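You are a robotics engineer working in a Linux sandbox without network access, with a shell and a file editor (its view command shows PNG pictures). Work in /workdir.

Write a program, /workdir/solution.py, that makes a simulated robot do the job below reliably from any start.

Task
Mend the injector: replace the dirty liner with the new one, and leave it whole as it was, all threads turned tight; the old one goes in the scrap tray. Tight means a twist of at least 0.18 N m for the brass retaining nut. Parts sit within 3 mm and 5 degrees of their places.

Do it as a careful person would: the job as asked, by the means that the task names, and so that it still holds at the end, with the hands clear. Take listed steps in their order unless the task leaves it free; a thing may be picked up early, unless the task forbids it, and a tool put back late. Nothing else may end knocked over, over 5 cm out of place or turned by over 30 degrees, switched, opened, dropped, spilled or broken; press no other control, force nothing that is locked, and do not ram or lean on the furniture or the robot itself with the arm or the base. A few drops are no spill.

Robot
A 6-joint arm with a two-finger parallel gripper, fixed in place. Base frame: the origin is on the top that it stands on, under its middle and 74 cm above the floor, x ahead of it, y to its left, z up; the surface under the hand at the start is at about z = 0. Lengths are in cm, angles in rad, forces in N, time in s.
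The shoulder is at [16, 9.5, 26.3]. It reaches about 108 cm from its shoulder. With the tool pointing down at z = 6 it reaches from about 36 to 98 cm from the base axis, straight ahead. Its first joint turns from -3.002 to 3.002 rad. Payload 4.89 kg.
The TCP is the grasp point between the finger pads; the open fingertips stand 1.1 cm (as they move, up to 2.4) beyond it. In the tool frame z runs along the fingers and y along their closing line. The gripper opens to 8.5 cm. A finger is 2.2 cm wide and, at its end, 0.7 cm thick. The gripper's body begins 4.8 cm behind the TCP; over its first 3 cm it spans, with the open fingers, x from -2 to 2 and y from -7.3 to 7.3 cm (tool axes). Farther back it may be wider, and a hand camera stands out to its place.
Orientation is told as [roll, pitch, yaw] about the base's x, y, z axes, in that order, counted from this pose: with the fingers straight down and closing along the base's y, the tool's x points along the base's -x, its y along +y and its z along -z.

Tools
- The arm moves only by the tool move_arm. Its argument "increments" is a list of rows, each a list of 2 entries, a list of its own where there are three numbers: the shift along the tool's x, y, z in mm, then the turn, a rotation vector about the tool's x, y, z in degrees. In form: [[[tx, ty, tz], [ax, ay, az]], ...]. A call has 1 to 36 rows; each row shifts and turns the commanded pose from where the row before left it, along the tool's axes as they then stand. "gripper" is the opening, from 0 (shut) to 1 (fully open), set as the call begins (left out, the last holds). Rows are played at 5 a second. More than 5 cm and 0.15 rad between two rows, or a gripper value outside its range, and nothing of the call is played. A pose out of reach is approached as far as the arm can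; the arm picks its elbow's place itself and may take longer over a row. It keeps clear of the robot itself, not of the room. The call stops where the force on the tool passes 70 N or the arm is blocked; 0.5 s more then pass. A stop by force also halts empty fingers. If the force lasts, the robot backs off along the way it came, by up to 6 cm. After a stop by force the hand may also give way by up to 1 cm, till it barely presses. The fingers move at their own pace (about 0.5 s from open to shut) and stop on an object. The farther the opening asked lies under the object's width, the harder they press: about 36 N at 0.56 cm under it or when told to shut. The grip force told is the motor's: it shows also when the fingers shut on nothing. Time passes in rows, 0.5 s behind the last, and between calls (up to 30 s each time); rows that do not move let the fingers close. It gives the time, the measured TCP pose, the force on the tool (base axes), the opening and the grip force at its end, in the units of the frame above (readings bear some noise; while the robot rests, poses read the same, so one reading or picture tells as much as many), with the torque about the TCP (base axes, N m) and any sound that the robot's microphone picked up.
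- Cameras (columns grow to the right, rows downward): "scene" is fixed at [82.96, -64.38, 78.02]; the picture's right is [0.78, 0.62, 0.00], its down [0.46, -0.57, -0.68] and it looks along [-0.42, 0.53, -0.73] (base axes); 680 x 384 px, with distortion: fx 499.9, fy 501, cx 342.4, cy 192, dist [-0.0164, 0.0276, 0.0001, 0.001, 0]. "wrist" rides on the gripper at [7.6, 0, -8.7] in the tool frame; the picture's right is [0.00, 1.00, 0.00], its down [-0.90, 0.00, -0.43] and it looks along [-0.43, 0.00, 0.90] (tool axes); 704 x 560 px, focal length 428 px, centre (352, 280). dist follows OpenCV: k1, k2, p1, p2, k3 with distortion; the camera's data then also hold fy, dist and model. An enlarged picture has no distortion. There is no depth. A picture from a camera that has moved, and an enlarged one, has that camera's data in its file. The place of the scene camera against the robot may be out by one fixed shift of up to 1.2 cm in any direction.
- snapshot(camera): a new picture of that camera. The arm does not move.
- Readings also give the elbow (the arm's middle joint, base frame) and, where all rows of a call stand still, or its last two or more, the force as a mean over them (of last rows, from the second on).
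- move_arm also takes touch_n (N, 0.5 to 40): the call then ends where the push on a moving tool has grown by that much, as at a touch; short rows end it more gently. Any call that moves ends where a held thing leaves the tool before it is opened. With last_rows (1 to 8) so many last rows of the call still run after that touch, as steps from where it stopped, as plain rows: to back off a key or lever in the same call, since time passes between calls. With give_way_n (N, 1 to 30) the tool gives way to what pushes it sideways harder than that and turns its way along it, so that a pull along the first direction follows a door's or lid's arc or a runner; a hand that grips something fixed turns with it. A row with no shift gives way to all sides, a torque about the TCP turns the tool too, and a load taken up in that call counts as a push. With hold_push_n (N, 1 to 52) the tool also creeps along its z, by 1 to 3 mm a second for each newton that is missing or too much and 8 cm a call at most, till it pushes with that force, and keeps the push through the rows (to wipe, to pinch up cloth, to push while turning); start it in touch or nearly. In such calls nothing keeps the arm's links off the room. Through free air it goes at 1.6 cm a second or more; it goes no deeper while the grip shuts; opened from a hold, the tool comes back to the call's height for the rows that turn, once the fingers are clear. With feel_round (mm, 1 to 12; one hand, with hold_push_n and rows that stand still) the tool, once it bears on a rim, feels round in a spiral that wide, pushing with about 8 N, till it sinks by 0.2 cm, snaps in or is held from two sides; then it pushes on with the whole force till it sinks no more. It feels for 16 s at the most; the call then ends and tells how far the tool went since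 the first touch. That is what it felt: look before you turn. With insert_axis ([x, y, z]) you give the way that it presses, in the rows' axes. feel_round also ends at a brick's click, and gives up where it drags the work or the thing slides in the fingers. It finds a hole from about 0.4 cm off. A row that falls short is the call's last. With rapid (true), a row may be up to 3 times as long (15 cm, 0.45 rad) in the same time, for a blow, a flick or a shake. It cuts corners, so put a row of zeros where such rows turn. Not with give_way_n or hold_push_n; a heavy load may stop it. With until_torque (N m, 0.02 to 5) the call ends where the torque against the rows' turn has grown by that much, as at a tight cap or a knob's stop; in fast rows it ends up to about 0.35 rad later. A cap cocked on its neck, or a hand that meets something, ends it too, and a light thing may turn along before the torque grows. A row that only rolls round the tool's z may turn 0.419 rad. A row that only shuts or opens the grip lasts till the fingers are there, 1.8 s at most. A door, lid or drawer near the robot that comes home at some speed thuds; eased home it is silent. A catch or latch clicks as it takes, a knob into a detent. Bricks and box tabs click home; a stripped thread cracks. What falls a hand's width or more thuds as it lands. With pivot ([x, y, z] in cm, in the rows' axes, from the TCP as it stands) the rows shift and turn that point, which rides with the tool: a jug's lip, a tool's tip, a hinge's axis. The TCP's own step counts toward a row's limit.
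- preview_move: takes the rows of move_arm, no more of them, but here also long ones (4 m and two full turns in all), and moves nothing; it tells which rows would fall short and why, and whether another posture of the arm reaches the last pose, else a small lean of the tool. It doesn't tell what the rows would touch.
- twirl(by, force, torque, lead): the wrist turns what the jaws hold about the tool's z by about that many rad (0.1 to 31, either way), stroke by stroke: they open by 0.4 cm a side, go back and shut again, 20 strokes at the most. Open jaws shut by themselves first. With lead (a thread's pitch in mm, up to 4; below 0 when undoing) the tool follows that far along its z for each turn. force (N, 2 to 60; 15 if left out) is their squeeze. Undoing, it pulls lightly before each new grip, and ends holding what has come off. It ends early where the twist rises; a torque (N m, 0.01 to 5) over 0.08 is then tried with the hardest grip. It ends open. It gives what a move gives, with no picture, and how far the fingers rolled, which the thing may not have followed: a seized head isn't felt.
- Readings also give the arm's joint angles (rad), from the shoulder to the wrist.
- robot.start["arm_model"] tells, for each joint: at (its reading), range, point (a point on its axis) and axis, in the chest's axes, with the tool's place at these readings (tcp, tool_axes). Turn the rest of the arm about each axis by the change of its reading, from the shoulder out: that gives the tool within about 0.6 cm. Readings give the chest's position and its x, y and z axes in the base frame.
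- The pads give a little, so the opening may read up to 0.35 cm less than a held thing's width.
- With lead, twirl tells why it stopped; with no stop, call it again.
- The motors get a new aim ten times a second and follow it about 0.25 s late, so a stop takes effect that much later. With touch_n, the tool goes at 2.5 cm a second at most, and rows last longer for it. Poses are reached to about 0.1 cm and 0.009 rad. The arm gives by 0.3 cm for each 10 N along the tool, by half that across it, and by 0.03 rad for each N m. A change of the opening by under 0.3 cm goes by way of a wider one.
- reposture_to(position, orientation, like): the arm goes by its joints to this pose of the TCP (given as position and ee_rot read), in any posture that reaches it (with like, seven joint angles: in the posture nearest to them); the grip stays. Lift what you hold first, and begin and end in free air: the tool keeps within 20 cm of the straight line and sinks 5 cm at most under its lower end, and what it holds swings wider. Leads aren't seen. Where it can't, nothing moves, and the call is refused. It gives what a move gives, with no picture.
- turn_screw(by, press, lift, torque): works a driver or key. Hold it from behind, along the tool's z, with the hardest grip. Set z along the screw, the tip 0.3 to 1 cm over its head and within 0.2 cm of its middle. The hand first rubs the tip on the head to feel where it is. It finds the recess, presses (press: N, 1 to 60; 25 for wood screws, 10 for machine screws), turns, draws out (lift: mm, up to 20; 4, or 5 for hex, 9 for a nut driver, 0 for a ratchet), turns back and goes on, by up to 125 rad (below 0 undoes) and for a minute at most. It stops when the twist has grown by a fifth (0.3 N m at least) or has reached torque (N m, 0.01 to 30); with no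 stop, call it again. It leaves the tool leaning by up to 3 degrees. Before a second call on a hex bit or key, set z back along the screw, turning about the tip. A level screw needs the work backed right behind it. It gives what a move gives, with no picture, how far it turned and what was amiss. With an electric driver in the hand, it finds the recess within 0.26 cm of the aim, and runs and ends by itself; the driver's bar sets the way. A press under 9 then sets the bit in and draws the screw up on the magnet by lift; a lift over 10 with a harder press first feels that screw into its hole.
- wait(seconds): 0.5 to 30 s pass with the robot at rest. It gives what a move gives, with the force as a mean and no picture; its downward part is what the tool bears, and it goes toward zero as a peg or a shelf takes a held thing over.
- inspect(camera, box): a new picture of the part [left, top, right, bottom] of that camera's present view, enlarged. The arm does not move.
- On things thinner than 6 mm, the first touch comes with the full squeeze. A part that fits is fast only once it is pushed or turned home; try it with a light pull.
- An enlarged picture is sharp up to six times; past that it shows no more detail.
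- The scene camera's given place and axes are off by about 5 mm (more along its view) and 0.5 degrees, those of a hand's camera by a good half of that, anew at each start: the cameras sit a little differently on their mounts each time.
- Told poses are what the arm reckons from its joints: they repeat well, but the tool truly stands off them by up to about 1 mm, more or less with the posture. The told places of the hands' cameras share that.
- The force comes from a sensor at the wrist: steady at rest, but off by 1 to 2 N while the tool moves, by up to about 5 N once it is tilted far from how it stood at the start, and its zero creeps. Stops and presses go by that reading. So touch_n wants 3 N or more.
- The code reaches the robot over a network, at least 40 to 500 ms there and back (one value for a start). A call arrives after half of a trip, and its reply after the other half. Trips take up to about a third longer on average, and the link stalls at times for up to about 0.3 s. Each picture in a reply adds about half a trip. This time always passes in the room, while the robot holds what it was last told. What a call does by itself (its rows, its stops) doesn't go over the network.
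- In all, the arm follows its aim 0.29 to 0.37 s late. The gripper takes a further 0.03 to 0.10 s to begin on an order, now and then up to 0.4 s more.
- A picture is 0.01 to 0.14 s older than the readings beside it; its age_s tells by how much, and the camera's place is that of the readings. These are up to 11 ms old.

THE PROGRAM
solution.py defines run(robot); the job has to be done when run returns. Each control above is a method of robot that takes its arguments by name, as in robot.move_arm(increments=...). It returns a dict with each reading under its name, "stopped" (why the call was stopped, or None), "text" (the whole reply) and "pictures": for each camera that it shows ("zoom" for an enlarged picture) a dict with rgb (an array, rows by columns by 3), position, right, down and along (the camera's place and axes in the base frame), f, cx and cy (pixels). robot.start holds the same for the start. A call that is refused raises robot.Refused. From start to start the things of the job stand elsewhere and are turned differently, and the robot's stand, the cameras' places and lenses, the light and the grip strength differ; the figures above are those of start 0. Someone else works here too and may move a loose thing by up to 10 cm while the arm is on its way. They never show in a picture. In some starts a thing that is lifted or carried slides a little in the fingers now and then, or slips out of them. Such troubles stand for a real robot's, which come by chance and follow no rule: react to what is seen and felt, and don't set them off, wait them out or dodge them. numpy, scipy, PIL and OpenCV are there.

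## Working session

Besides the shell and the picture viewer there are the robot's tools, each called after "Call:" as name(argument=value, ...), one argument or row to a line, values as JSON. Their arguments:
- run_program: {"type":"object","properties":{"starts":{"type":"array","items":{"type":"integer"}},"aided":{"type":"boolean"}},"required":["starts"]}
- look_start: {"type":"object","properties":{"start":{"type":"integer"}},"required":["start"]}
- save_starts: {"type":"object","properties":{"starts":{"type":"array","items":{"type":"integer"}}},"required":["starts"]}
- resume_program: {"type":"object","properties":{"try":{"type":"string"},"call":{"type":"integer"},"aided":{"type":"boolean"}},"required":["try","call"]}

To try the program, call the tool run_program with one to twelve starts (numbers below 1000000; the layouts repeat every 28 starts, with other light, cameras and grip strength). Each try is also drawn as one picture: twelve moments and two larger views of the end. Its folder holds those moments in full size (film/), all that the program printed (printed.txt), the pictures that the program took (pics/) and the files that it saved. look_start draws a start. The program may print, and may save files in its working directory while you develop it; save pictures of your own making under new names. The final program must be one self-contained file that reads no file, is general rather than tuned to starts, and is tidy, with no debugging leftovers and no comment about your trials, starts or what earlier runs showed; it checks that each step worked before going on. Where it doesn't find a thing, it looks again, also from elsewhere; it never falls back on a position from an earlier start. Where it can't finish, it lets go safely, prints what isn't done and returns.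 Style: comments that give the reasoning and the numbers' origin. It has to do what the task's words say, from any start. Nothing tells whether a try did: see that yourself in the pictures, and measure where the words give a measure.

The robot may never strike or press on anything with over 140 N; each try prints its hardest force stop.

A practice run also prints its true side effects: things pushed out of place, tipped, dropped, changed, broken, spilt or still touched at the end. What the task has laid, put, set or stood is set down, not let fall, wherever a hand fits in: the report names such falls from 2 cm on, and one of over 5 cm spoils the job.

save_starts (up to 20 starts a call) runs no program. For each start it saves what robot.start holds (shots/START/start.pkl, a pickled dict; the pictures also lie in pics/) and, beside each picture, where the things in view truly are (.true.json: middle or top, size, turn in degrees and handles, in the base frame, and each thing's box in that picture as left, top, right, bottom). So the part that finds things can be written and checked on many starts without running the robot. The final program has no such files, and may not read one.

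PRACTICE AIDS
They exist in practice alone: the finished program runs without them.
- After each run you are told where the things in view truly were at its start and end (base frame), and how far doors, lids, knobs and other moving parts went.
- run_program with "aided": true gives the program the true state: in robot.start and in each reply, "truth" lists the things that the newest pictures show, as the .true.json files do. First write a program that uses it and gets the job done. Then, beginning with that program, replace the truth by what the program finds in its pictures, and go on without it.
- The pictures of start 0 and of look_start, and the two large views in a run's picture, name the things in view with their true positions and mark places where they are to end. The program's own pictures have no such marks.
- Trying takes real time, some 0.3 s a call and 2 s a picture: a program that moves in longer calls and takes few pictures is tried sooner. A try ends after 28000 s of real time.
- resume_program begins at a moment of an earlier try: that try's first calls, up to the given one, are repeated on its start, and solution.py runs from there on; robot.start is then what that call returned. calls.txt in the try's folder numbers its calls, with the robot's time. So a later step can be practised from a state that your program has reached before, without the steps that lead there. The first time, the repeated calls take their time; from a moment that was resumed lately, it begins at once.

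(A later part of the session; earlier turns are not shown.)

```bash
cd /workdir && cat src/40_arm.py src/50_bench.py
```

```text
# --------------------------------------------------------------------- moving

DOWN = np.diag([-1.0, 1.0, -1.0])           # tool axes at orientation [0, 0, 0]
CAMERA = np.array([7.6, 0.0, -8.7])         # the wrist camera, in the tool frame
CAMERA_AXES = np.column_stack([Y, [-0.902, 0, -0.431], [-0.431, 0, 0.902]])
FULL_OPENING = 8.5
WRIST_TURN = 2.8                            # usable part of the last joint's +-3.05 rad
STILL = [[0.0, 0.0, 0.0], [0.0, 0.0, 0.0]]


def hand_axes(yaw, lean=0.0):
    """Tool axes; a lean over 0 brings the wrist towards the yaw and the camera on top."""
    return turned(yaw * UP) @ DOWN @ turned(lean * Y)


def yaw_of(axes):
    return np.arctan2(-axes[0, 1], axes[1, 1])


def bearing(p):
    """The first joint's angle with the upright hand at p.

    By the arm's model that joint stands at x = 6 and the wrist 13.4 cm beside the arm.
    """
    reach = np.hypot(p[0] - 6, p[1])
    return np.arctan2(p[1], p[0] - 6) - np.arcsin(min(13.4 / reach, 1.0))


def fingertips(opening):
    """How far the fingertips stand beyond the TCP: they swing on links of 5.7 cm."""
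    return 2.4 - 0.92 * (5.7 - np.sqrt(5.7 ** 2 - (opening / 2 - 0.5) ** 2))


def path(p0, axes0, p1, axes1, step, turn=0.13):
    """Poses along a straight line; the yaw goes the way round that the last joint allows."""
    yaw0, yaw1 = yaw_of(axes0), yaw_of(axes1)
    swing = (wrap(bearing(p1) - bearing(p0))
             + wrap(yaw1 - bearing(p1)) - wrap(yaw0 - bearing(p0)))
    tilt = Rotation.from_matrix(axes0.T @ turned(-swing * UP) @ axes1).as_rotvec()
    n = int(np.ceil(max(norm(p1 - p0) / step, (abs(swing) + norm(tilt)) / turn, 1)))
    return [(p0 + s * (p1 - p0), turned(s * swing * UP) @ axes0 @ turned(s * tilt))
            for s in np.linspace(0, 1, n + 1)]


def rows_along(poses):
    return [[(10 * a0.T @ (p1 - p0)).tolist(),
             Rotation.from_matrix(a0.T @ a1).as_rotvec(degrees=True).tolist()]
            for (p0, a0), (p1, a1) in zip(poses, poses[1:])]


class Arm:
    """Absolute moves, grips and calibrated pictures on top of the robot's calls."""

    def __init__(self, robot):
        self.robot = robot
        self.mount = np.zeros(6)
        self.width = 0.0        # of the part in the fingers; 0 while they are empty
        self.read(robot.start)
        # Rows count from the commanded pose, which the arm reaches to about 1 mm.
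        self.aim, self.aim_axes = self.p, self.axes

    def read(self, reply):
        self.p = np.array(reply['position'], float)
        self.axes = Rotation.from_euler('xyz', reply['ee_rot']).as_matrix() @ DOWN
        self.force = np.array(reply.get('mean force', reply['contact_force']), float)
        self.twist = reply['wrist_torque'][2]
        self.gap = reply['finger_gap']
        self.wrist = reply['joint angles'][-1]
        self.stopped = reply['stopped']

    def play(self, rows, **options):
        """Runs rows till they end or are stopped."""
        for first in range(0, len(rows), 36):
            self.read(self.robot.move_arm(increments=rows[first:first + 36], **options))
            if self.stopped:
                self.aim, self.aim_axes = self.p, self.axes
                break

    def check_hold(self):
        if self.width and self.gap < 0.25 + max(self.width - 0.7, 0.0):
            self.width = 0.0
            raise Slipped('the part slipped from the fingers')

    def move(self, p, axes=None, step=4.0, touch=None, opening=None):
        """Goes straight to a pose.  With touch (N), tells whether a touch ended the move."""
        axes = self.aim_axes if axes is None else axes
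        start, start_axes = self.aim, self.aim_axes
        options = {} if touch is None else {'touch_n': touch}
        if opening is not None:
            options['gripper'] = opening / FULL_OPENING
        self.aim, self.aim_axes = p, axes
        self.play(rows_along(path(start, start_axes, p, axes, step)), **options)
        if self.stopped and self.width:
            self.pause()        # fingers that have lost their part need time to shut
        self.check_hold()
        if touch and self.aim is not p:
            # After a touch the command lies on the line, as far along as the tool got.
            way = unit(p - start)
            self.aim, self.aim_axes = start + way * (way @ (self.p - start)), axes
            return True
        if self.aim is not p or norm(self.p - p) > 0.6:
            self.aim, self.aim_axes = self.p, self.axes
            raise Trouble(f'the hand did not get to {np.round(p, 1)}')
        return False

    def shift(self, by, **options):
        return self.move(self.aim + by, **options)

    def settle(self, point, target, tries=6):
        """Brings a point of the tool frame over a target, to 0.4 mm if the joints let it."""
        for _ in range(tries):
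            error = at_height(target - self.p - self.axes @ point, 0)
            if norm(error) < 0.04:
                break
            self.shift(0.7 * error)

    def roll(self, angle, advance=0.0, step=0.4, **options):
        """Turns about the tool's z (clockwise from above) and advances along it."""
        n = int(np.ceil(abs(angle) / step))
        self.aim = self.aim + advance * self.aim_axes[:, 2]
        self.aim_axes = self.aim_axes @ turned(angle * UP)
        self.play([[[0.0, 0.0, 10 * advance / n], [0.0, 0.0, np.degrees(angle) / n]]] * n,
                  **options)
        self.check_hold()
        return bool(self.stopped)

    def pause(self):
        self.play([STILL] * 2)

    def open(self, opening):
        self.width = 0.0
        self.play([STILL], gripper=opening / FULL_OPENING)

    def grip(self, width, name):
        """Shuts with the full force, which comes 0.56 cm under the part's width."""
        before = self.gap
        self.play([STILL] * 2, gripper=max(width - 0.7, 0.0) / FULL_OPENING)
        shut = self.gap
        if abs(shut - width) > min(0.3, width / 4):
            self.open(before)
            raise Trouble(f'the fingers shut to {shut} cm, not on the {name}')
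        self.width = width

    def ease(self):
        """Gives way to a side load: the arm yields 0.015 cm for each newton across it."""
        side = at_height(self.force, 0)
        if norm(side) > 2.5:
            self.shift(0.015 * side)
        return norm(side) > 2.5

    def reaches(self, poses):
        """Whether the arm can go from where it is through these poses."""
        poses = [(self.aim, self.aim_axes), *poses]
        for step in (6.0, 12.0, 40.0):      # as finely as the 36 rows of a preview allow
            rows = [row for (p0, a0), (p1, a1) in zip(poses, poses[1:])
                    for row in rows_along(path(p0, a0, p1, a1, step, step / 20))]
            if len(rows) <= 36:
                break
        try:
            return 'would fall short' not in self.robot.preview_move(increments=rows)['text']
        except self.robot.Refused:
            return False

    def snapshot(self):
        return View(self.robot.snapshot(camera='wrist')['pictures']['wrist'], self.mount)

    def zoom(self, point, size):
        """An enlarged wrist picture, size cm high at the point; six times at the most."""
        whole = self.robot.start['pictures']['wrist']
        frame = np.array(whole['rgb'].shape[1::-1], float)
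        q = CAMERA_AXES.T @ (self.axes.T @ (point - self.p) - CAMERA)
        half = frame / 2 * np.clip(size * whole['f'] / max(q[2], 1.0) / frame[1], 1 / 6, 1)
        middle = np.clip(frame / 2 + whole['f'] * q[:2] / max(q[2], 1.0), half, frame - half)
        box = [int(v) for v in (*(middle - half), *(middle + half))]
        return View(self.robot.inspect(camera='wrist', box=box)['pictures']['zoom'], self.mount)


# -------------------------------------------------------------- keeping clear

TALL = 27.0     # the leaflet's height, which is assumed for everything not seen to be lower


def hand_boxes(opening):
    """The hand as boxes in the tool frame, each the from and to of x, |y| and z."""
    tip, half = fingertips(opening), opening / 2
    return np.array([
        [[-1.1, 1.1], [half, half + 0.8], [tip - 3.8, tip]],            # pads
        [[-1.1, 1.1], [half, half + 1.5], [tip - 3.8, tip - 1.2]],      # their backs
        [[-1.8, 1.8], [half, half + 3.0], [-4.8, tip - 3.5]],           # links
        [[-2.0, 2.0], [0, 5.5 + 0.42 * half], [-7.8, -4.8]],            # knuckles
        [[-4.0, 4.0], [0, 5.5 + 0.42 * half], [-11.0, -7.8]],           # body
        [[-4.8, 4.8], [0, 4.8], [-30.0, -11.0]],                        # wrist
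        [[3.0, 10.2], [0, 2.5], [-13.5, -7.5]]])                        # camera


def lowest(axes, opening):
    """For each box of the hand, the height of its lowest corner over the TCP."""
    boxes = hand_boxes(opening)
    boxes[:, 1, 0] = -boxes[:, 1, 1]
    return (boxes * axes[2][:, None]).min(2).sum(1)


def post(place, radius, bottom, top):
    """Points on an upright cylinder."""
    levels = np.linspace(bottom, top, int((top - bottom) / 0.7) + 2)
    return at_height(place, 0) + np.vstack([ring(radius, z, int(6 + 8 * radius)) for z in levels])


class Bench:
    """Point clouds of the known things, and a map of where unknown ones stand."""
    CELL = 0.5

    def __init__(self, middle):
        self.cells = grid(at_height(middle, 0), 55.0, self.CELL)
        self.unseen = np.ones(self.cells.shape[:2], bool)
        self.slabs = {}         # middle and yaw of each
        self.clouds = {}        # by name

    def add(self, view):
        self.unseen &= view.sample(view.bare(), self.cells) < 0.7

    def note_slab(self, slab, middle, yaw):
        self.slabs[slab] = middle, yaw
        self.unseen &= slab.outside(self.cells - middle, yaw) > 2.5     # with its shadow
        points = grid(0 * X, 7.0, 0.5).reshape(-1, 3)
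        out = slab.outside(points, 0.0)
        points[:, 2] = np.where(out > -0.4, slab.height, slab.floor)
        parts = [points[out <= 0]]
        if slab is BOARD:
            parts.append(post(0 * X, 1.4, slab.height, SOCKET))
        if slab is STAND:
            parts += [post(foot, 0.7, slab.height, 2.2) for foot in FITTINGS]
            # A hand can't come down under a tube, so each counts as a wall.
            parts += [post(s * foot, 0.2, slab.height, TUBES)
                      for foot in FITTINGS for s in np.linspace(0.3, 1, 6)]
            parts.append(post(0 * X, 2.1, slab.height, COLLAR))
            self.clouds['injector'] = post(middle, 1.2, COLLAR, SEAT)
        self.clouds[slab.name] = middle + np.vstack(parts) @ turned(-yaw * UP)

    def note_part(self, shape, pose):
        frame = Rotation.align_vectors([pose.axis], [UP])[0].as_matrix()
        body = post(0 * X, shape.solids[0][0], 0, shape.length)
        self.clouds[shape.name] = pose.foot + body @ frame.T

    def support(self, place):
        """The height at which a thing rests at this place."""
        return max([slab.floor for slab, (middle, yaw) in self.slabs.items()
                    if slab.outside(place - middle, yaw) < 0], default=0.0)

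    def tall(self):
        """The cells of unknown things.  Specks and thin lines are grain or shadows."""
        return cv2.morphologyEx(self.unseen.astype(np.uint8), cv2.MORPH_OPEN, np.ones((9, 9))) > 0

    def room(self, free):
        """For each cell, how far the nearest one is that is not free."""
        closed = cv2.morphologyEx(free.astype(np.uint8), cv2.MORPH_CLOSE, np.ones((3, 3)))
        return self.CELL * cv2.distanceTransform(closed, cv2.DIST_L2, 5)

    def obstacles(self, near, without=(), floor=0.0):
        close = np.linalg.norm(self.cells - at_height(near, 0), axis=2) < 40
        columns = self.cells[::4, ::4][(self.tall() & close)[::4, ::4]]
        points = np.vstack([columns + z * UP for z in np.linspace(1, TALL, 8)]
                           + [cloud for name, cloud in self.clouds.items() if name not in without])
        return points[points[:, 2] > floor + 0.05]


def clearance(obstacles, p, axes, opening):
    """The least distance from the hand to the obstacles and, but for the fingers, the top."""
    q = (obstacles - p) @ axes
    q = q[(np.abs(q[:, :2]) < 15).all(1) & (q[:, 2] < 8)]
    q[:, 1] = np.abs(q[:, 1])
    boxes = hand_boxes(opening)[:, None]
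    outside = np.maximum(np.maximum(boxes[..., 0] - q, q - boxes[..., 1]), 0)
    gaps = np.linalg.norm(outside, axis=2)
    return min(gaps.min(initial=5.0), p[2] + lowest(axes, opening)[3:].min())


def link_clearance(obstacles, p, axes):
    """The same for the two wrist joints beside the hand, as balls of 6.5 cm radius.

    By the arm's model they lie 24 cm behind the TCP: one 10 cm aside, the next 12.7 cm on.
    """
    behind = p - 24.2 * axes[:, 2]
    across = heading(bearing(behind) + np.pi / 2)
    first = behind + 10 * unit(np.cross(across, axes[:, 2]))
    balls = np.array([first, first - 12.7 * across])
    nearest = np.linalg.norm(obstacles[:, None] - balls, axis=2).min(initial=30.0)
    return min(nearest, first[2]) - 6.5
```

```bash
cd /workdir && cat -n src/60_job.py
```

```text
     1	# ---------------------------------------------------------- finding the things
     2	
     3	HIGH = 32.0         # TCP height that clears the leaflet
     4	GUARD = 10.0        # N: a move among the things ends at such a touch
     5	
     6	
     7	class Scout:
     8	    """Gets the hand about the bench and keeps track of where the things are."""
     9	
    10	    def __init__(self, robot):
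    11	        self.robot = robot
    12	        self.arm = Arm(robot)
    13	        self.bench = None
    14	        self.seat = None        # middle of the injector's top face
    15	        self.top = CAP          # what the injector shows there at present
    16	        self.places = {}        # the loose parts' last known poses
    17	        self.lost = set()       # parts that have left the fingers unbidden since
    18	        self.held = None        # the part in the fingers
    19	        self.grasp = None       # and its pose in the tool frame
    20	
    21	    def held_pose(self):
    22	        return self.grasp.carried_by(self.arm.p, self.arm.axes)
    23	
    24	    def hang(self, axes):
    25	        """How far the hand, and what it holds, reach below the TCP."""
    26	        depth = -lowest(axes, self.arm.gap).min()
    27	        if self.held:
    28	            ends = [axes @ self.grasp.at(z) for z in (0, self.held.length)]
    29	            aslant = norm((axes @ self.grasp.axis)[:2])
    30	            depth = max(depth, aslant * self.held.width / 2 - min(end[2] for end in ends))
    31	        return depth
    32	
    33	    def over_all(self, axes):
    34	        """The TCP height at which hand and load pass over the injector and all lower things."""
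    35	        stack = HEAD.length + NUT.length if self.lost else self.top.length
    36	        return SEAT + stack + 1.2 + self.hang(axes)
    37	
    38	    def route(self, p, axes):
    39	        """Poses that lead up, across above everything on the way, and down.
    40	
    41	        Near its own base the arm has few turns of the wrist to spare, so the second
    42	        choice is to make the turn above the injector.
    43	        """
    44	        arm = self.arm
    45	        if apart(arm.aim, p) < 0.5 and np.trace(arm.aim_axes.T @ axes) > 2.99:
    46	            return [(p, axes)] if arm.reaches([(p, axes)]) else None
    47	        obstacles = self.bench.obstacles(p, without=self.bench.clouds)
    48	        for via in ([], [(self.seat, arm.aim_axes), (self.seat, axes)]):
    49	            stops = [(arm.aim, arm.aim_axes), *via, (p, axes)]
    50	            way = [pose for a, b in zip(stops, stops[1:]) for pose in path(*a, *b, 4.0, 0.4)]
    51	            level = max(max(self.over_all(a) for _, a in way), min(arm.aim[2], p[2]))
    52	            while level < HIGH and min(clearance(obstacles, at_height(q, level), a, arm.gap)
    53	                                       for q, a in way[1:-1] or way) < 1.0:
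    54	                level += 3
    55	            first = 0 if arm.aim[2] < level - 0.2 else 1
    56	            last = None if p[2] < level - 0.2 else -1
    57	            poses = [(at_height(q, level), a) for q, a in stops[first:last]] + [(p, axes)]
    58	            if arm.reaches(poses):
    59	                return poses
    60	        return None
    61	
    62	    def travel(self, p, axes, opening=None):
    63	        """Follows a route; among the things the hand goes down slowly and with a guard."""
    64	        arm, poses = self.arm, self.route(p, axes)
    65	        if poses is None:
    66	            raise NoWay(f'{np.round(p, 1)} is out of reach')
    67	        for pose in poses[:-1]:
    68	            arm.move(*pose)
    69	        clear = self.over_all(axes)
    70	        if p[2] > clear - 0.3:
    71	            arm.move(p, axes, opening=opening)
    72	            return
    73	        if arm.aim[2] > clear + 0.5:
    74	            arm.move(at_height(p, clear), axes)
    75	        if arm.move(p, axes, opening=opening, touch=GUARD):
    76	            raise Trouble('the hand met something on its way down')
    77	
    78	    def choose(self, options, opening, without=(), floor=0.0, least=0.2):
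    79	        """Of some (cost, TCP, axes, ...), the one in reach with most room for the least cost."""
    80	        obstacles = self.bench.obstacles(options[0][1], without, floor)
    81	        rated = []
    82	        for option in options:
    83	            cost, p, axes = option[:3]
    84	            room, turn = clearance(obstacles, p, axes, opening), wrap(yaw_of(axes) - bearing(p))
    85	            if room >= least and abs(turn) < WRIST_TURN - 0.1:
    86	                links = np.clip(link_clearance(obstacles, p, axes), -8, 3)
    87	                rated.append((min(room, 2.5) + 0.4 * links - 0.1 * abs(turn + self.arm.wrist) - cost,
    88	                              option))
    89	        for _, option in sorted(rated, key=lambda entry: -entry[0])[:25]:
    90	            if self.route(*option[1:3]):
    91	                return option[1:]
    92	        raise NoWay('there is no clear way for the hand')
    93	
    94	    def yaws(self, p, n=12):
    95	        """The present turn of the wrist first, then others all round."""
    96	        return bearing(p) - self.arm.wrist + np.arange(n) * 2 * np.pi / n
    97	
    98	    def go_above(self, place, aside=0.0, yaw=None):
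    99	        """Brings the camera to a safe height, where the fingers don't hide the place."""
   100	        options = [(0.1 * ahead + (0 if yaw is None else abs(wrap(a - yaw))),
   101	                    at_height(place - ahead * heading(a) + aside * heading(a + np.pi / 2), HIGH),
   102	                    hand_axes(a)) for a in self.yaws(place) for ahead in (3, 12)]
   103	        self.travel(*self.choose(options, self.arm.gap, least=-1))
   104	
   105	    def take_in(self, view, near, sought=None):
   106	        """Enters what a picture shows into the map; tells whether the sought slab is in it."""
   107	        self.bench.add(view)
   108	        seen = []
   109	        for slab in (STAND, BOARD, TRAY):
   110	            found = spot_slab(view, slab, near, 0.75 if slab is sought else 0.85)
   111	            if found:
   112	                self.bench.note_slab(slab, *found)
   113	                seen.append(slab)
   114	        if STAND in seen and apart(self.seat, self.bench.slabs[STAND][0]) > 1.0:
   115	            self.seat = at_height(self.bench.slabs[STAND][0], SEAT)
   116	        return sought in seen
   117	
   118	    def find_slab(self, slab):
   119	        """Looks from above where a slab last was, then from other sides and all round."""
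   120	        near = self.bench.slabs.get(slab, [self.seat])[0]
   121	        for attempt, place in enumerate([near] * 3 + list(near + ring(17.0, 0, 6))):
   122	            with suppress(NoWay):
   123	                self.go_above(place, yaw=bearing(place) + 1.5 * (-1) ** attempt if attempt else None)
   124	                if self.take_in(self.arm.snapshot(), place, slab):
   125	                    return self.bench.slabs[slab]
   126	        raise Trouble(f'the {slab.name} is nowhere to be seen')
   127	
   128	    def survey(self):
   129	        """Finds the injector, calibrates the wrist camera on it and maps the bench."""
   130	        arm = self.arm
   131	        arm.move(at_height(arm.aim, max(arm.aim[2], HIGH)))
   132	        scene = View(self.robot.snapshot(camera='scene')['pictures']['scene'])
   133	        lookouts = [55 * heading(a) for a in sorted(
   134	            np.arange(-1.8, 2.0, 0.6), key=lambda a: abs(a - np.arctan2(arm.p[1], arm.p[0])))]
   135	        for place in [self.seat, spot_injector(scene)] + lookouts:
   136	            if place is None:
   137	                continue
   138	            axes = hand_axes(bearing(place) + np.pi / 2)
   139	            if apart(arm.aim, place) > 40:      # round the robot's own base, not over it
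   140	                arm.move(at_height(50 * unit(at_height(arm.aim + place, 0)), HIGH), axes)
   141	            arm.move(at_height(place, HIGH), axes)
   142	            first = arm.snapshot()
   143	            self.seat = spot_injector(first)
   144	            if self.seat is not None:
   145	                break
   146	        else:
   147	            raise Trouble('the injector is nowhere to be seen')
   148	        self.calibrate()
   149	        first.remount(arm.mount)
   150	        self.bench = Bench(self.seat)
   151	        self.bench.add(scene)
   152	        self.take_in(first, self.seat)
   153	        self.take_in(arm.snapshot(), self.seat, STAND)
   154	        for slab in (STAND, BOARD, TRAY):
   155	            if slab not in self.bench.slabs:
   156	                self.find_slab(slab)
   157	        self.note_spare()
   158	
   159	    def calibrate(self):
   160	        """Finds the camera's mounting error (some 3 mm) from views of the cap.
   161	
   162	        Opposite turns of the wrist show where the tool's axis runs in the picture; the
   163	        other heights and shifts separate the camera's place from its direction.
   164	        """
   165	        arm = self.arm
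   166	        sightings = []
   167	        for turn, z, ahead, aside in ((1, 24, 0, 5), (1, 16.5, 0, 0), (0, 16.5, 4, -2),
   168	                                      (-1, 16.5, 0, 0), (-1, 22, -3, -5), (-1, HIGH, 0, 0)):
   169	            axes = hand_axes(bearing(self.seat) + turn * np.pi / 2)
   170	            arm.move(at_height(self.seat, z) + axes @ np.array([ahead, aside, 0]), axes)
   171	            view = arm.zoom(self.seat + HEAD.mark * UP, 4.5)
   172	            cap = standing(CAP, view, self.seat)
   173	            if cap is None:
   174	                raise Trouble('lost sight of the green cap')
   175	            self.seat = cap.foot
   176	            sightings.append((view, view.pixel(cap.at(3.7))))
   177	
   178	        def misses(values):
   179	            cap, sights = values[6:], []
   180	            for view, pixel in sightings:
   181	                view.remount(values[:6])
   182	                sights.append((view.pixel(cap) - pixel) / view.scale(cap))
   183	            # Weighed by what is to be expected: 0.1 mm a sighting, 3 mm and 0.3 degrees
   184	            # of mounting error, and 0.7 mm in the cap's height.
   185	            return np.concatenate([np.ravel(sights) / 0.01, values[:3] / 0.3,
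   186	                                   values[3:6] / 0.005, [(cap[2] - SEAT - 3.7) / 0.07]])
   187	
   188	        best = least_squares(misses, np.append(np.zeros(6), self.seat + 3.7 * UP))
   189	        if np.abs(best.fun).max() > 8:
   190	            raise Trouble('the views of the cap disagree')
   191	        arm.mount, self.seat = best.x[:6], at_height(best.x[6:], SEAT)
   192	
   193	    def look_closely(self, shape, foot, axes, opening=None):
   194	        """Looks at an upright part from just above it, past whatever the hand holds."""
   195	        p = at_height(foot, foot[2] + shape.length + 2.0 + self.hang(axes))
   196	        if self.held:
   197	            p -= at_height(axes @ self.grasp.foot + 2.5 * unit(at_height(axes @ CAMERA, 0)), 0)
   198	        self.travel(p, axes, opening)
   199	        return standing(shape, self.arm.zoom(foot + shape.mark * UP, 5.5), foot)
   200	
   201	    def locate_stand(self, axes, opening=None):
   202	        """Measures where the injector is now; the stand is loose and may have been moved."""
   203	        for _ in range(4):
   204	            pose = self.look_closely(self.top, self.seat, axes, opening)
   205	            if pose is None:
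   206	                self.seat = at_height(self.find_slab(STAND)[0], SEAT)
   207	                continue
   208	            moved, self.seat = apart(pose.foot, self.seat), pose.foot
   209	            if moved < 0.8:
   210	                return
   211	        raise Trouble('the injector does not look as it should')
   212	
   213	    def note_spare(self):
   214	        """The new liner is to be expected within 0.6 cm of its board's middle."""
   215	        self.remember(LINER, Pose(at_height(self.bench.slabs[BOARD][0], LINER_SPARE), UP))
   216	
   217	    def remember(self, shape, pose):
   218	        self.places[shape] = pose
   219	        self.bench.note_part(shape, pose)
   220	        self.lost.discard(shape)
   221	        return pose
   222	
   223	    def locate(self, shape):
   224	        """Where a loose part is now.  One that stood is first looked for where it stood."""
   225	        for attempt in range(3):
   226	            pose = self.places[shape]
   227	            if shape not in self.lost and pose.axis[2] > 0.99:
   228	                options = [(0, pose.at(shape.hold), hand_axes(a)) for a in self.yaws(pose.foot)]
   229	                try:
   230	                    _, axes = self.choose(options, shape.opening, [shape.name, 'injector'],
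   231	                                          pose.foot[2], least=0.05)
   232	                except NoWay:
   233	                    return self.remember(shape, self.search(shape, pose.foot))
   234	                seen = self.look_closely(SPARE if shape is LINER else shape, pose.foot, axes,
   235	                                         shape.opening)
   236	                if seen:
   237	                    return self.remember(shape, seen)
   238	                if shape is LINER and attempt == 0:
   239	                    self.find_slab(BOARD)
   240	                    self.note_spare()
   241	                    continue
   242	            pose = self.remember(shape, self.search(shape, pose.at(shape.mark)))
   243	            if pose.axis[2] <= 0.99 or self.on_injector(pose):
   244	                return pose
   245	        return pose
   246	
   247	    def on_injector(self, pose):
   248	        return pose.axis[2] > 0.8 and apart(pose.foot, self.seat) < 1.2 and pose.foot[2] > 2.0
   249	
   250	    def search(self, shape, near):
   251	        """Finds a part wherever it is, by its colour in two pictures and then by its edges."""
   252	        self.bench.clouds.pop(shape.name, None)
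   253	        near, tried = at_height(near, 1.0), []
   254	        for attempt, place in enumerate([near] * 2 + list(near + ring(20.0, 0, 6)) + [near]):
   255	            with suppress(NoWay):
   256	                views = []
   257	                for aside in (-5, 5):
   258	                    yaw = bearing(place) + 1.5 * (-1) ** attempt
   259	                    self.go_above(place, aside, yaw_of(self.arm.axes) if views else yaw)
   260	                    views.append(self.arm.zoom(place, 32.0))
   261	                self.take_in(self.arm.snapshot(), place)
   262	                # The leaflet has pictures of all the parts.
   263	                tall = self.bench.cells[self.bench.tall()]
   264	                for spot in sorted(candidates(shape, *views), key=lambda p: apart(p, near))[:5]:
   265	                    if (np.linalg.norm(tall - at_height(spot, 0), axis=1).min(initial=9.0) > 0.5
   266	                            and sum(norm(spot - other) < 1.5 for other in tried) < 2):
   267	                        tried.append(spot)
   268	                        pose = self.examine(shape, spot)
   269	                        if pose:
   270	                            return pose
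   271	        raise Trouble(f'the {shape.name} is nowhere to be seen')
   272	
   273	    def examine(self, shape, place):
   274	        """The full pose of a part at a place, from enlarged pictures of two sides."""
   275	        views = []
   276	        for _ in range(2):
   277	            options = [(0.15 * z, at_height(place - 3 * heading(a), z), hand_axes(a))
   278	                       for a in self.yaws(place, 8) for z in (max(17.0, place[2] + 8), 24.0, HIGH)
   279	                       if not views or 1.2 < abs(wrap(a - yaw_of(self.arm.axes))) < 2.4]
   280	            self.travel(*self.choose(options, self.arm.gap, least=1.5))
   281	            views.append(self.arm.zoom(place, 2.2 * max(shape.length, 3.6)))
   282	        places = candidates(shape, *views)
   283	        if not places:
   284	            return None
   285	        pose = any_pose(shape, views, min(places, key=lambda p: norm(p - place)))
   286	        if pose.score < shape.sure or min(pose.foot[2], pose.at(shape.length)[2]) < -0.4:
   287	            return None
   288	        floor = self.bench.support(pose.foot)
   289	        if pose.axis[2] > 0.98 and abs(pose.foot[2] - floor) < 0.5:
   290	            return Pose(at_height(pose.foot, floor), UP)
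   291	        return pose
   292	
   293	
```

```bash
cd /workdir && cat -n src/70_job.py
```

```text
     1	# ---------------------------------------------------------- handling the parts
     2	
     3	LEAN_BACK, LEAN_OVER = -0.75, 0.95      # at which the camera, or the wrist, nears the top
     4	
     5	
     6	class Handler(Scout):
     7	    """Picks the parts up however they lie, sets them down and fits them on."""
     8	
     9	    def __init__(self, robot):
    10	        super().__init__(robot)
    11	        self.looked = None      # the held part's pose in the tool frame as the camera saw it
    12	
    13	    def take(self, shape, pose, p, axes):
    14	        """Comes down to a grip from a little above it and shuts the fingers."""
    15	        arm = self.arm
    16	        if apart(arm.aim, p) > 1.5 or np.trace(arm.aim_axes.T @ axes) < 2.99:
    17	            self.travel(p + 4 * UP, axes, shape.opening)
    18	        else:
    19	            arm.move(at_height(p, max(arm.aim[2], p[2] + 1)), axes, opening=shape.opening)
    20	        if arm.move(p, step=0.5, touch=6):
    21	            raise Trouble(f'the fingers met something beside the {shape.name}')
    22	        arm.settle(0 * X, p)
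    23	        self.grip(shape, pose)
    24	        self.looked = self.see_grasp()
    25	
    26	    def grip(self, shape, pose):
    27	        self.arm.grip(shape.width, shape.name)
    28	        self.held, self.grasp = shape, pose.seen_from(self.arm.p, self.arm.axes)
    29	        self.lost.discard(shape)
    30	        # The flat pads have centred the part and squared it to themselves.
    31	        self.grasp.foot[1] = self.grasp.axis[1] = 0
    32	        self.bench.clouds.pop(shape.name, None)
    33	        self.arm.ease()
    34	
    35	    def release(self):
    36	        shape, pose = self.held, self.held_pose()
    37	        self.held, self.places[shape] = None, pose
    38	        self.arm.open(shape.opening)
    39	        return pose
    40	
    41	    def see_grasp(self, leeway=1):
    42	        """The held part's pose in the tool frame as one picture shows it, and its score."""
    43	        arm, shape, pose = self.arm, self.held, self.held_pose()
    44	        _, y, z = arm.axes.T
    45	        view = arm.zoom(pose.at(0.6 * shape.length), 5.0 + 0.2 * shape.length)
    46	        freedom = (shifts(0.12 * leeway, UP) + shifts(0.08 * leeway, np.cross(y, UP))
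    47	                   + shifts(0.02, y) + turns(0.015 * leeway, y))
    48	        return fit(shape, [view], pose, freedom, arm.p + 1.6 * z).seen_from(arm.p, arm.axes)
    49	
    50	    def check_grasp(self):
    51	        """Follows a part that has slid between the pads.
    52	
    53	        One picture tells depth poorly, so what counts is whether the part's ends have
    54	        moved across the line of sight since the last look.
    55	        """
    56	        before, now = self.looked, self.see_grasp(3)
    57	        if now.score < 0.6 * before.score:
    58	            self.arm.pause()
    59	            self.arm.check_hold()
    60	            return
    61	        moves = [norm(np.cross(now.at(z) - before.at(z), unit(before.at(z) - CAMERA))[1:2])
    62	                 for z in (0, self.held.length)]
    63	        if max(moves) > 0.18:
    64	            change = X + UP     # the pads leave no play across them
    65	            self.grasp = Pose(self.grasp.foot + change * (now.foot - before.foot),
    66	                              unit(self.grasp.axis + change * (now.axis - before.axis)))
    67	            self.looked = now
    68	
    69	    def lean_upright(self):
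    70	        """The lean of the hand at which the held part stands upright."""
    71	        return np.arctan2(self.grasp.axis[0], -self.grasp.axis[2])
    72	
    73	    def placing(self, point, target, lean):
    74	        """Options that bring a point of the held part to a target, at each yaw."""
    75	        return [(0, target - axes @ self.grasp.at(point), axes)
    76	                for axes in (hand_axes(yaw, lean) for yaw in self.yaws(target))]
    77	
    78	    def pull_off(self, clear):
    79	        """Draws the held part straight up till its foot is over a height."""
    80	        for _ in range(4):
    81	            if not self.arm.shift((clear + 0.5 - self.held_pose().foot[2]) * UP, step=0.5, touch=7):
    82	                return
    83	            self.arm.ease()
    84	        raise Trouble(f'the {self.held.name} sticks')
    85	
    86	    def pick_up(self, shape, pose, erect=True):
    87	        """Grips a part.  One that lies is gripped aslant, so that it can be stood up."""
    88	        floor = self.bench.support(pose.at(shape.waist))
    89	        tilt = np.arccos(np.clip(pose.axis[2], -1, 1))
    90	        yaws = self.yaws(pose.foot)
    91	        if 0.15 < tilt < np.pi - 0.15:
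    92	            yaws = np.arctan2(pose.axis[1], pose.axis[0]) + np.array([0, np.pi])
    93	        options = []
    94	        for yaw in yaws:
    95	            towards_top = 1 if pose.axis @ heading(yaw) >= 0 or tilt > 3 else -1
    96	            for lean in (-0.75, -0.5, -0.25, 0.0, 0.25, 0.5, 0.7, 0.85):
    97	                axes = hand_axes(yaw, lean)
    98	                left = lean - towards_top * tilt        # the lean at which it will be upright
    99	                stands = erect and LEAN_BACK <= left <= LEAN_OVER
   100	                if tilt < 0.15:
   101	                    p = pose.at(shape.hold - fingertips(shape.width))
   102	                    cost = 4 * abs(left)
   103	                elif lean * towards_top >= -0.5:
   104	                    # The pads' lowest corner goes beside the part's waist, 0.12 cm over the top.
   105	                    p = pose.at(shape.waist if stands or shape.width > 1 else shape.length / 2)
   106	                    p[2] = max(p[2] - (0.8 if tilt > 3 else shape.width / 2 + 0.15), floor) + 0.12
   107	                    cost = abs(left) * erect + 3 * (not stands) + (1.5 * abs(lean) if not erect else 0)
   108	                else:
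   109	                    continue
   110	                tip = np.array([-1.1 * np.clip(lean / 0.8, -1, 1), 0, fingertips(shape.width)])
   111	                p = p - axes @ tip
   112	                p[2] += (axes @ tip)[2] - lowest(axes, shape.width)[0]
   113	                options.append((cost, p, axes))
   114	        without = [shape.name, 'injector'] if self.on_injector(pose) else [shape.name]
   115	        p, axes = self.choose(options, shape.opening, without, floor, least=0.05)
   116	        self.take(shape, pose, p, axes)
   117	        if self.on_injector(pose):
   118	            self.pull_off(shape.entry)
   119	        else:
   120	            self.pull_off(self.held_pose().foot[2] + (SOCKET - LINER_SPARE if shape is LINER else 1))
   121	
   122	    def free_spots(self):
   123	        """Bare places near the stand, with most room and furthest from tall things first."""
   124	        bench = self.bench
   125	        free = ~bench.unseen
   126	        for slab, (middle, yaw) in bench.slabs.items():
   127	            free &= slab.outside(bench.cells - middle, yaw) > 0
   128	        cells = bench.cells[::3, ::3]
   129	        room, elbow_room = bench.room(free)[::3, ::3], bench.room(~bench.tall())[::3, ::3]
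   130	        for pose in (pose for shape, pose in self.places.items() if shape.name in bench.clouds):
   131	            room = np.minimum(room, np.linalg.norm(cells - at_height(pose.foot, 0), axis=2) - 3)
   132	        reach = np.linalg.norm(cells, axis=2)
   133	        cost = (np.linalg.norm(cells - at_height(self.seat, 0), axis=2) - 3 * np.minimum(room, 6)
   134	                - 0.4 * np.minimum(elbow_room, 22) + 0.5 * np.maximum(48 - reach, 0))
   135	        usable = (room > 4) & (reach > 40) & (reach < 85)
   136	        return cells[usable][np.argsort(cost[usable])]
   137	
   138	    def park(self):
   139	        """Sets the held part down on the bare top: upright if the grip allows, else lying."""
   140	        arm, shape = self.arm, self.held
   141	        upright = self.lean_upright()
   142	        stands = LEAN_BACK - 0.05 < upright < LEAN_OVER + 0.05 and shape is not LINER
   143	        turn = 0 if stands else -np.copysign(np.pi / 2, upright)
   144	        for spot in self.free_spots()[:60:6]:
   145	            with suppress(NoWay):
   146	                height = shape.length / 2 if stands else shape.width / 2
   147	                p, axes = self.choose(self.placing(shape.length / 2, spot + height * UP,
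   148	                                                   upright + turn), shape.opening)
   149	                break
   150	        else:
   151	            raise Trouble(f'there is no room for the {shape.name}')
   152	        self.travel(p + 2.5 * UP, axes)
   153	        self.check_grasp()
   154	        axes = hand_axes(yaw_of(axes), self.lean_upright() + turn)
   155	        arm.move(spot + (height + 1.0) * UP - axes @ self.grasp.at(shape.length / 2), axes)
   156	        if not arm.shift(-2.0 * UP, step=0.2, touch=4):
   157	            raise Trouble(f'the {shape.name} met no work top')
   158	        pose = self.release()
   159	        self.remember(shape, Pose(at_height(pose.foot, 0), UP) if stands else pose)
   160	        arm.shift(-2 * axes[:, 2] + 2 * UP)
   161	
   162	    def fetch(self, shape):
   163	        """Gets a part into a grip that is fit for putting it on, by as many steps as it takes."""
   164	        for _ in range(5):
   165	            if not self.held:
   166	                self.pick_up(shape, self.locate(shape))
   167	            lean = self.lean_upright()
   168	            if abs(lean) < 0.3 or shape is LINER and LEAN_BACK - 0.05 < lean < LEAN_OVER + 0.05:
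   169	                return
   170	            self.park()
   171	        raise Trouble(f'the {shape.name} can not be stood up')
   172	
   173	    def fit_on(self):
   174	        """Lowers the held part along the injector's axis till it rests where it belongs."""
   175	        arm, shape = self.arm, self.held
   176	        options = self.placing(0, at_height(self.seat, shape.home), self.lean_upright())
   177	        _, axes = self.choose(options, shape.opening, without=['injector'])
   178	        # Pads that hold a liner aslant meet the injector first; it slides the last bit alone.
   179	        slack = 0.7 if shape is LINER else 0.25
   180	        # If a try ends on a rim, the next ones go round the aim, a chamfer's width off.
   181	        offsets = np.vstack([np.zeros((2, 3)), ring(0.15, 0, 6), ring(0.3, 0, 10)])
   182	        for attempt, offset in enumerate(offsets):
   183	            if attempt % 6 == 0:
   184	                self.locate_stand(axes)
   185	            self.check_grasp()
   186	            axes = hand_axes(yaw_of(axes), self.lean_upright())
   187	            target = at_height(self.seat + offset, shape.entry + 0.6)
   188	            arm.move(target - axes @ self.grasp.foot, axes)
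   189	            arm.settle(self.grasp.foot, target)
   190	            for push in (4, 6):
   191	                arm.shift((shape.home - 0.6 - self.held_pose().foot[2]) * UP, step=0.2, touch=push)
   192	                height = self.held_pose().foot[2]
   193	                if height < shape.home + slack:
   194	                    return
   195	                if height > shape.entry - 0.4:
   196	                    break
   197	                arm.settle(self.grasp.foot, target, tries=2)
   198	            self.pull_off(shape.entry + 0.2)
   199	        raise Trouble(f'the {shape.name} does not go on')
   200	
   201	
   202	# -------------------------------------------------------------------- the job
   203	
   204	TIGHTEN = 0.36      # N m: twice what is asked; the stand starts to turn at about 0.6
   205	
   206	
   207	class Job(Handler):
   208	    def __init__(self, robot):
   209	        super().__init__(robot)
   210	        self.nut_height = NUT_TIGHT     # of its foot while it is on the thread
   211	
   212	    def is_off(self, shape):
   213	        """Whether a part that slipped on its way out has landed clear of the injector."""
   214	        if shape in self.lost:
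   215	            self.locate(shape)
   216	        return shape in self.places and not self.on_injector(self.places[shape])
   217	
   218	    def grip_nut(self, wrist):
   219	        """Takes the nut on the injector from above, with the last joint at this angle."""
   220	        arm, axes = self.arm, hand_axes(bearing(self.seat) - wrist)
   221	        nut = Pose(at_height(self.seat, self.nut_height), UP)
   222	        if not self.held:
   223	            self.locate_stand(axes, NUT.opening)
   224	            nut = Pose(at_height(self.seat, self.nut_height), UP)
   225	            return self.take(NUT, nut, nut.at(NUT.hold), axes)
   226	        self.release()
   227	        arm.move(nut.at(NUT.hold), hand_axes(yaw_of(arm.aim_axes)))
   228	        arm.roll(wrist - arm.wrist)
   229	        arm.settle(0 * X, self.seat, tries=1)
   230	        self.grip(NUT, nut)
   231	
   232	    def remove_nut(self):
   233	        """Unscrews the nut in strokes of the wrist, lifts it over the head and parks it."""
   234	        arm = self.arm
   235	        if self.is_off(NUT):
   236	            return
   237	        if not self.held:
   238	            for _ in range(7):
   239	                self.grip_nut(WRIST_TURN - 0.1)
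   240	                if self.nut_height < NUT_FREE:
   241	                    # A pull of about 3 N frees the nut as soon as the thread ends.
   242	                    arm.shift(0.1 * UP)
   243	                    self.screw(-WRIST_TURN - arm.wrist, step=0.3)
   244	                if self.nut_height > NUT_FREE - 0.15:
   245	                    if not arm.shift(0.8 * UP, step=0.15, touch=6):
   246	                        break
   247	                    self.nut_height = NUT_FREE - 0.05
   248	            else:
   249	                raise Trouble('the nut does not come off')
   250	            self.nut_height = NUT_FREE
   251	            self.pull_off(NUT.entry)
   252	        self.park()
   253	
   254	    def screw(self, angle, **options):
   255	        """Turns the nut and follows its thread; tells whether the twist ended the stroke."""
   256	        before = self.arm.wrist
   257	        ended = self.arm.roll(angle, PITCH * angle / (2 * np.pi), **options)
   258	        self.nut_height -= PITCH * (self.arm.wrist - before) / (2 * np.pi)
   259	        self.nut_height = np.clip(self.nut_height, NUT_TIGHT, NUT_FREE)
   260	        return ended
   261	
   262	    def remove_head(self):
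   263	        """Lifts the head off, with its green cap as tight on it as it was, and parks it."""
   264	        if not self.held:
   265	            if self.is_off(HEAD):
   266	                return
   267	            self.top = HEAD
   268	            options = [(0, self.seat + HEAD.hold * UP, hand_axes(a)) for a in self.yaws(self.seat)]
   269	            _, axes = self.choose(options, HEAD.opening, without=['injector'])
   270	            self.locate_stand(axes, HEAD.opening)
   271	            self.take(HEAD, Pose(self.seat, UP), self.seat + HEAD.hold * UP, axes)
   272	            self.top = LINED
   273	            self.pull_off(HEAD.entry)
   274	        self.park()
   275	
   276	    def draw_liner(self):
   277	        """Pulls the dirty liner out with the hand leaning back, so that it can be laid flat."""
   278	        self.top = LINED
   279	        tip = np.array([0.4, 0, fingertips(LINER.width)])
   280	        options = [(0, self.seat + 0.5 * UP - axes @ tip, axes)
   281	                   for axes in (hand_axes(a, -0.35) for a in self.yaws(self.seat))]
   282	        _, axes = self.choose(options, LINER.opening, without=['injector'])
   283	        self.locate_stand(hand_axes(yaw_of(axes)), LINER.opening)
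   284	        p = self.seat + 0.5 * UP - axes @ tip
   285	        self.arm.move(p + 4 * UP, axes)
   286	        self.take(OLD_LINER, Pose(at_height(self.seat, LINER_HOME), UP), p, axes)
   287	        self.top = BORE
   288	        self.pull_off(SEAT)
   289	
   290	    def scrap_liner(self):
   291	        """Lays the dirty liner in the middle of the tray, as flat as the grip allows."""
   292	        arm = self.arm
   293	        if not self.held:
   294	            if self.is_off(OLD_LINER):
   295	                self.pick_up(OLD_LINER, self.places[OLD_LINER], erect=False)
   296	            else:
   297	                self.draw_liner()
   298	        upright = self.lean_upright()
   299	        flat = min(wrap(upright + np.pi / 2), wrap(upright - np.pi / 2),
   300	                   key=lambda lean: abs(lean - 0.4))
   301	        for _ in range(3):
   302	            middle, tray_yaw = self.bench.slabs[TRAY]
   303	            options = []
   304	            for yaw in tray_yaw + np.arange(12) * np.pi / 6:
   305	                for lean in np.clip(flat, LEAN_BACK, LEAN_OVER) * np.array([1, 0.9, 0.8]):
   306	                    axes = hand_axes(yaw, lean)
   307	                    p = at_height(middle - axes @ self.grasp.at(3.9), TRAY.floor + self.hang(axes))
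   308	                    options.append((8 * abs(flat - lean) + abs(np.sin(yaw - tray_yaw)), p, axes))
   309	            p, axes = self.choose(options, LINER.opening, floor=TRAY.floor)
   310	            self.travel(at_height(p, self.over_all(axes)), axes)
   311	            if not self.take_in(arm.snapshot(), middle, TRAY):
   312	                self.find_slab(TRAY)
   313	            if apart(middle, self.bench.slabs[TRAY][0]) < 1.0:
   314	                break
   315	        self.travel(p + 1.2 * UP, axes)
   316	        # A liner that meets the floor aslant swings flat between the pads.
   317	        arm.move(at_height(p, TRAY.floor + 0.1 - lowest(axes, LINER.width)[0]), step=0.2, touch=3)
   318	        self.release()
   319	        arm.shift(-4 * axes[:, 2] + 2 * UP)
   320	        arm.zoom(middle, 14.0)
   321	
   322	    def refit(self, shape, shows):
   323	        """Puts a liner or the head into place and sees that it sits there."""
   324	        self.fetch(shape)
   325	        self.fit_on()
   326	        self.release()
   327	        self.top = shows
   328	        self.arm.shift(3 * UP)
   329	        pose = self.look_closely(shows, self.seat, hand_axes(yaw_of(self.arm.aim_axes)))
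   330	        # The camera looks aslant, so a part that stands 0.3 cm too high seems 0.2 cm aside.
   331	        if pose is None or apart(pose.foot, self.seat) > 0.2:
   332	            self.lost.add(shape)
   333	            raise Trouble(f'the {shape.name} does not sit in its place')
   334	
   335	    def insert_liner(self):
   336	        self.refit(LINER, LINED)
   337	
   338	    def refit_head(self):
   339	        self.refit(HEAD, HEAD)
   340	
   341	    def refit_nut(self):
   342	        self.fetch(NUT)
   343	        self.fit_on()
   344	        self.top, self.nut_height = CAP, NUT_FREE
   345	
   346	    def tighten(self):
   347	        """Screws the nut down in strokes, then draws it up in small steps to the twist."""
   348	        arm = self.arm
   349	        for _ in range(10):
   350	            if not self.held or arm.wrist > 0:
   351	                self.grip_nut(0.1 - WRIST_TURN)
   352	            idle = arm.twist
   353	            arm.shift(-0.05 * UP)
   354	            # The stop comes 0.35 s late and the twist grows by 1.7 N m a radian, so the
   355	            # stroke that may end the thread goes at 0.4 rad a second.
   356	            step = 0.25 if self.nut_height - PITCH > NUT_TIGHT + 0.05 else 0.08
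   357	            if self.screw(WRIST_TURN - arm.wrist, step=step, until_torque=0.1):
   358	                while arm.twist - idle < TIGHTEN and arm.wrist < WRIST_TURN + 0.15:
   359	                    self.screw(0.04)
   360	            if arm.twist - idle >= TIGHTEN:
   361	                break
   362	        else:
   363	            raise Trouble('the nut does not get tight')
   364	        print(f'The nut is tight at {arm.twist - idle:.2f} N m.')
   365	        self.release()
   366	        self.locate_stand(arm.aim_axes)
   367	        view = arm.zoom(self.seat + 1.5 * UP, 7.0)
   368	        fit(NUT_ON, [view], Pose(at_height(self.seat, NUT_TIGHT), UP), shifts(0.04, X, Y) + shifts(0.3, UP))
   369	
   370	    def recover(self, trouble):
   371	        """Gets the hand free after a mishap; a part that is safe in the fingers stays there."""
   372	        arm = self.arm
   373	        if self.held:
   374	            shape, pose = self.held, self.held_pose()
   375	            caught = self.on_injector(pose) and pose.foot[2] < shape.entry
   376	            if caught or isinstance(trouble, Slipped):
   377	                self.held, self.places[shape] = None, pose
   378	                self.lost.add(shape)
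   379	                arm.open(shape.opening)
   380	        with suppress(Trouble):
   381	            arm.move(at_height(arm.aim, max(arm.aim[2], self.over_all(arm.axes))), touch=GUARD)
   382	
   383	    def work(self):
   384	        steps = [('finding the things', self.survey),
   385	                 ('taking the nut off', self.remove_nut),
   386	                 ('taking the head off', self.remove_head),
   387	                 ('scrapping the dirty liner', self.scrap_liner),
   388	                 ('putting the new liner in', self.insert_liner),
   389	                 ('putting the head back', self.refit_head),
   390	                 ('putting the nut back', self.refit_nut),
   391	                 ('tightening the nut', self.tighten)]
   392	        for number, (name, step) in enumerate(steps):
   393	            for _ in range(4):
   394	                try:
   395	                    step()
   396	                    break
   397	                except (Trouble, self.robot.Refused) as trouble:
   398	                    print(f'While {name}: {trouble}.')
   399	                    self.recover(trouble)
   400	            else:
   401	                print('Not done:', ', '.join(name for name, _ in steps[number:]))
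   402	                return
   403	        self.arm.move(at_height(self.arm.aim, 25.0))
   404	        print('The injector is mended.')
   405	
   406	
   407	def run(robot):
   408	    Job(robot).work()
```

```bash
cd /workdir && cat dev.py build.sh ed.py rep.sh mont.py pics.py
```

```text
# ---------------- dev hooks
import functools, traceback, sys
np.set_printoptions(precision=2, suppress=True, linewidth=200)
_log=open('log.txt','w'); _truth={}; _n=[0]; _t=[0]
def L(*a): print(*a,file=_log,flush=True)
_print=print
def print(*a,**k):
    _print(*a,**k)
    if 'file' not in k: _print('>>>',*a,file=_log,flush=True)
class Spy:
    def __init__(s,r): s.r=r; s.start=r.start; s.Refused=r.Refused
    def __getattr__(s,name):
        def call(**k):
            r=getattr(s.r,name)(**k); _n[0]+=1; _t[0]=r.get('time_s',_t[0])
            for t in r.get('truth') or []: _truth[t['name']]=t
            if name=='move_arm':
                rows=np.array(k['increments']); o={a:(round(b,3)) for a,b in k.items() if a!='increments'}
                ex=[l for l in r['text'].split('\n') if l.split(':')[0] not in ('time_s','position','ee_rot','contact_force','mean force','wrist_torque','finger_gap','grasp_force','joint angles','elbow','chest position','chest axes',"joints allow a turn about the tool's z of")]
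                L(f"  #{_n[0]} t{r['time_s']} n{len(rows)} d{rows[:,0].sum(0).round(1)} r{rows[:,1].sum(0).round(0)} {o} p{r['position']} rot{r['ee_rot']} F{r.get('mean force',r['contact_force'])} Tz{r['wrist_torque'][2]} gap{r['finger_gap']} gf{r['grasp_force']} j6 {r['joint angles'][-1]}",[e[:110] for e in ex] or '')
            elif name=='preview_move':
                if 'would fall short' in r['text']: L(f'  #{_n[0]} preview',r['text'][:120])
            else: L(f'  #{_n[0]} {name}')
            return r
        return call
def _fmt(x):
    if isinstance(x,Pose): return f'Pose({x.foot},{x.axis},{x.score:.2f})'
    if isinstance(x,Shape): return x.name
    if isinstance(x,np.ndarray): return str(x) if x.size<7 else 'M'
    if isinstance(x,(tuple,list)): return '('+','.join(map(_fmt,x))+')' if len(x)<5 else f'[{len(x)}]'
    if isinstance(x,float): return f'{x:.2f}'
    return type(x).__name__ if isinstance(x,(View,Job)) else str(x)
def _wrap(f,name,after=None):
    @functools.wraps(f)
    def g(*a,**k):
        r=f(*a,**k)
        L(f'{name} -> {_fmt(r)}',after(*a) if after else ''); return r
    return g
def _tr(*names): return ' '.join(f"TRUE {n} {_truth[n]['centre']} tilt {_truth[n].get('tilt')} yaw {_truth[n].get('yaw')}" for n in _truth if any(m in n for m in names) and 'centre' in _truth[n])
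_key=lambda sh:{'brass nut':'nut','septum head':'septum head','injector':'stand'}.get(sh.name,sh.name)
_fit=fit
def fit(shape,views,guess,freedom,pivot=None,seeds=4):
    r=_fit(shape,views,guess,freedom,pivot,seeds)
    if seeds>1: L('    fit',shape.name,_fmt(r),'guess',guess.foot,_tr(_key(shape)))
    return r
any_pose=_wrap(any_pose,'any_pose',lambda sh,*a:_tr(_key(sh)))
spot_slab=_wrap(spot_slab,'spot_slab',lambda v,sl,*a:sl.name+' '+_tr(sl.name)); spot_injector=_wrap(spot_injector,'spot_injector'); candidates=_wrap(candidates,'candidates')
Job.calibrate=_wrap(Job.calibrate,'calibrate',lambda j:f'mount {np.array2string(j.arm.mount,precision=4)} seat {j.seat}')
_g=lambda j,*a:f'{j.held.name} grasp {np.array2string(j.grasp.foot,precision=3)} {np.array2string(j.grasp.axis,precision=3)}'
Job.check_grasp=_wrap(Job.check_grasp,'check_grasp',_g); Job.grip=_wrap(Job.grip,'grip',_g)
_sg=Job.see_grasp
def _see(j,*a):
    r=_sg(j,*a); L('see_grasp',j.held.name,np.array2string(r.foot,precision=3),np.array2string(r.axis,precision=3),round(r.score,2)); return r
Job.see_grasp=_see
_ls=least_squares
def least_squares(*a,**k):
    r=_ls(*a,**k); L('   residuals',r.fun.round(1)); return r
for _m in ('survey','remove_nut','remove_head','scrap_liner','insert_liner','refit_head','refit_nut','tighten'):
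    if hasattr(Job,_m): setattr(Job,_m,_wrap(getattr(Job,_m),'=== '+_m))
_run=run
def run(robot):
    try: _run(Spy(robot))
    except Exception: L(traceback.format_exc()); _print('CRASH',traceback.format_exc()[-200:])
cd /workdir; cat src/[0-9]*.py > solution.py; [ "$1" = final ] || cat dev.py $@ >> solution.py; python3 -c "import ast;ast.parse(open('solution.py').read())"; date
def sub(f,*pairs):
    s=open('src/'+f).read()
    for a,b in zip(pairs[::2],pairs[1::2]):
        assert s.count(a)==1,(f,s.count(a),a)
        s=s.replace(a,b)
    open('src/'+f,'w').write(s)
def between(f,a,b,new):
    s=open('src/'+f).read(); assert s.count(a)==1,(a,s.count(a)); i=s.index(a); j=s.index(b,i+1) if b else len(s)
    open('src/'+f,'w').write(s[:i]+new+s[j:])
# usage: rep.sh 013  -> short report of each run
for d in runs/$1_*; do echo "== $d $(grep -c '#' $d/log.txt) calls"; grep -E '^>>>|Traceback|Error|left the|sound|heard' $d/log.txt | cut -c1-${2:-200}; done
import sys,cv2,numpy as np
# usage: mont.py out cols scale files...
out,cols,sc=sys.argv[1],int(sys.argv[2]),float(sys.argv[3])
ims=[]
for f in sys.argv[4:]:
    im=cv2.imread(f); im=cv2.resize(im,None,fx=sc,fy=sc,interpolation=cv2.INTER_AREA)
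    p=f.split('/')
    cv2.putText(im,(p[-3][:14]+' ' if len(p)>3 else '')+p[-1][:-4],(4,14),0,.45,(0,0,255),1); ims.append(im)
h=max(i.shape[0] for i in ims); w=max(i.shape[1] for i in ims)
ims=[cv2.copyMakeBorder(i,0,h-i.shape[0],0,w-i.shape[1],0) for i in ims]
while len(ims)%cols: ims.append(ims[0]*0)
cv2.imwrite(out,np.vstack([np.hstack(ims[i:i+cols]) for i in range(0,len(ims),cols)]))
import json,cv2,numpy as np,glob
def load(path):
    if not path.endswith('.png'): path=glob.glob(path+'*.png')[0]
    d=json.load(open(path[:-4]+'.json'))
    for k in ('position','right','down','along'): d[k]=np.array(d[k],float)
    d['rgb']=cv2.imread(path)[:,:,::-1].copy(); return d
def rect(p,c,z,half,res):
    g=np.arange(-half,half,res); X,Y=np.meshgrid(c[0]+g,c[1]-g)
    d=np.stack([X,Y,X*0+z],-1)-p['position']; w=d@p['along']
    return cv2.remap(p['rgb'],(p['cx']+p['f']*(d@p['right'])/w).astype('f4'),(p['cy']+p['f']*(d@p['down'])/w).astype('f4'),1)
```

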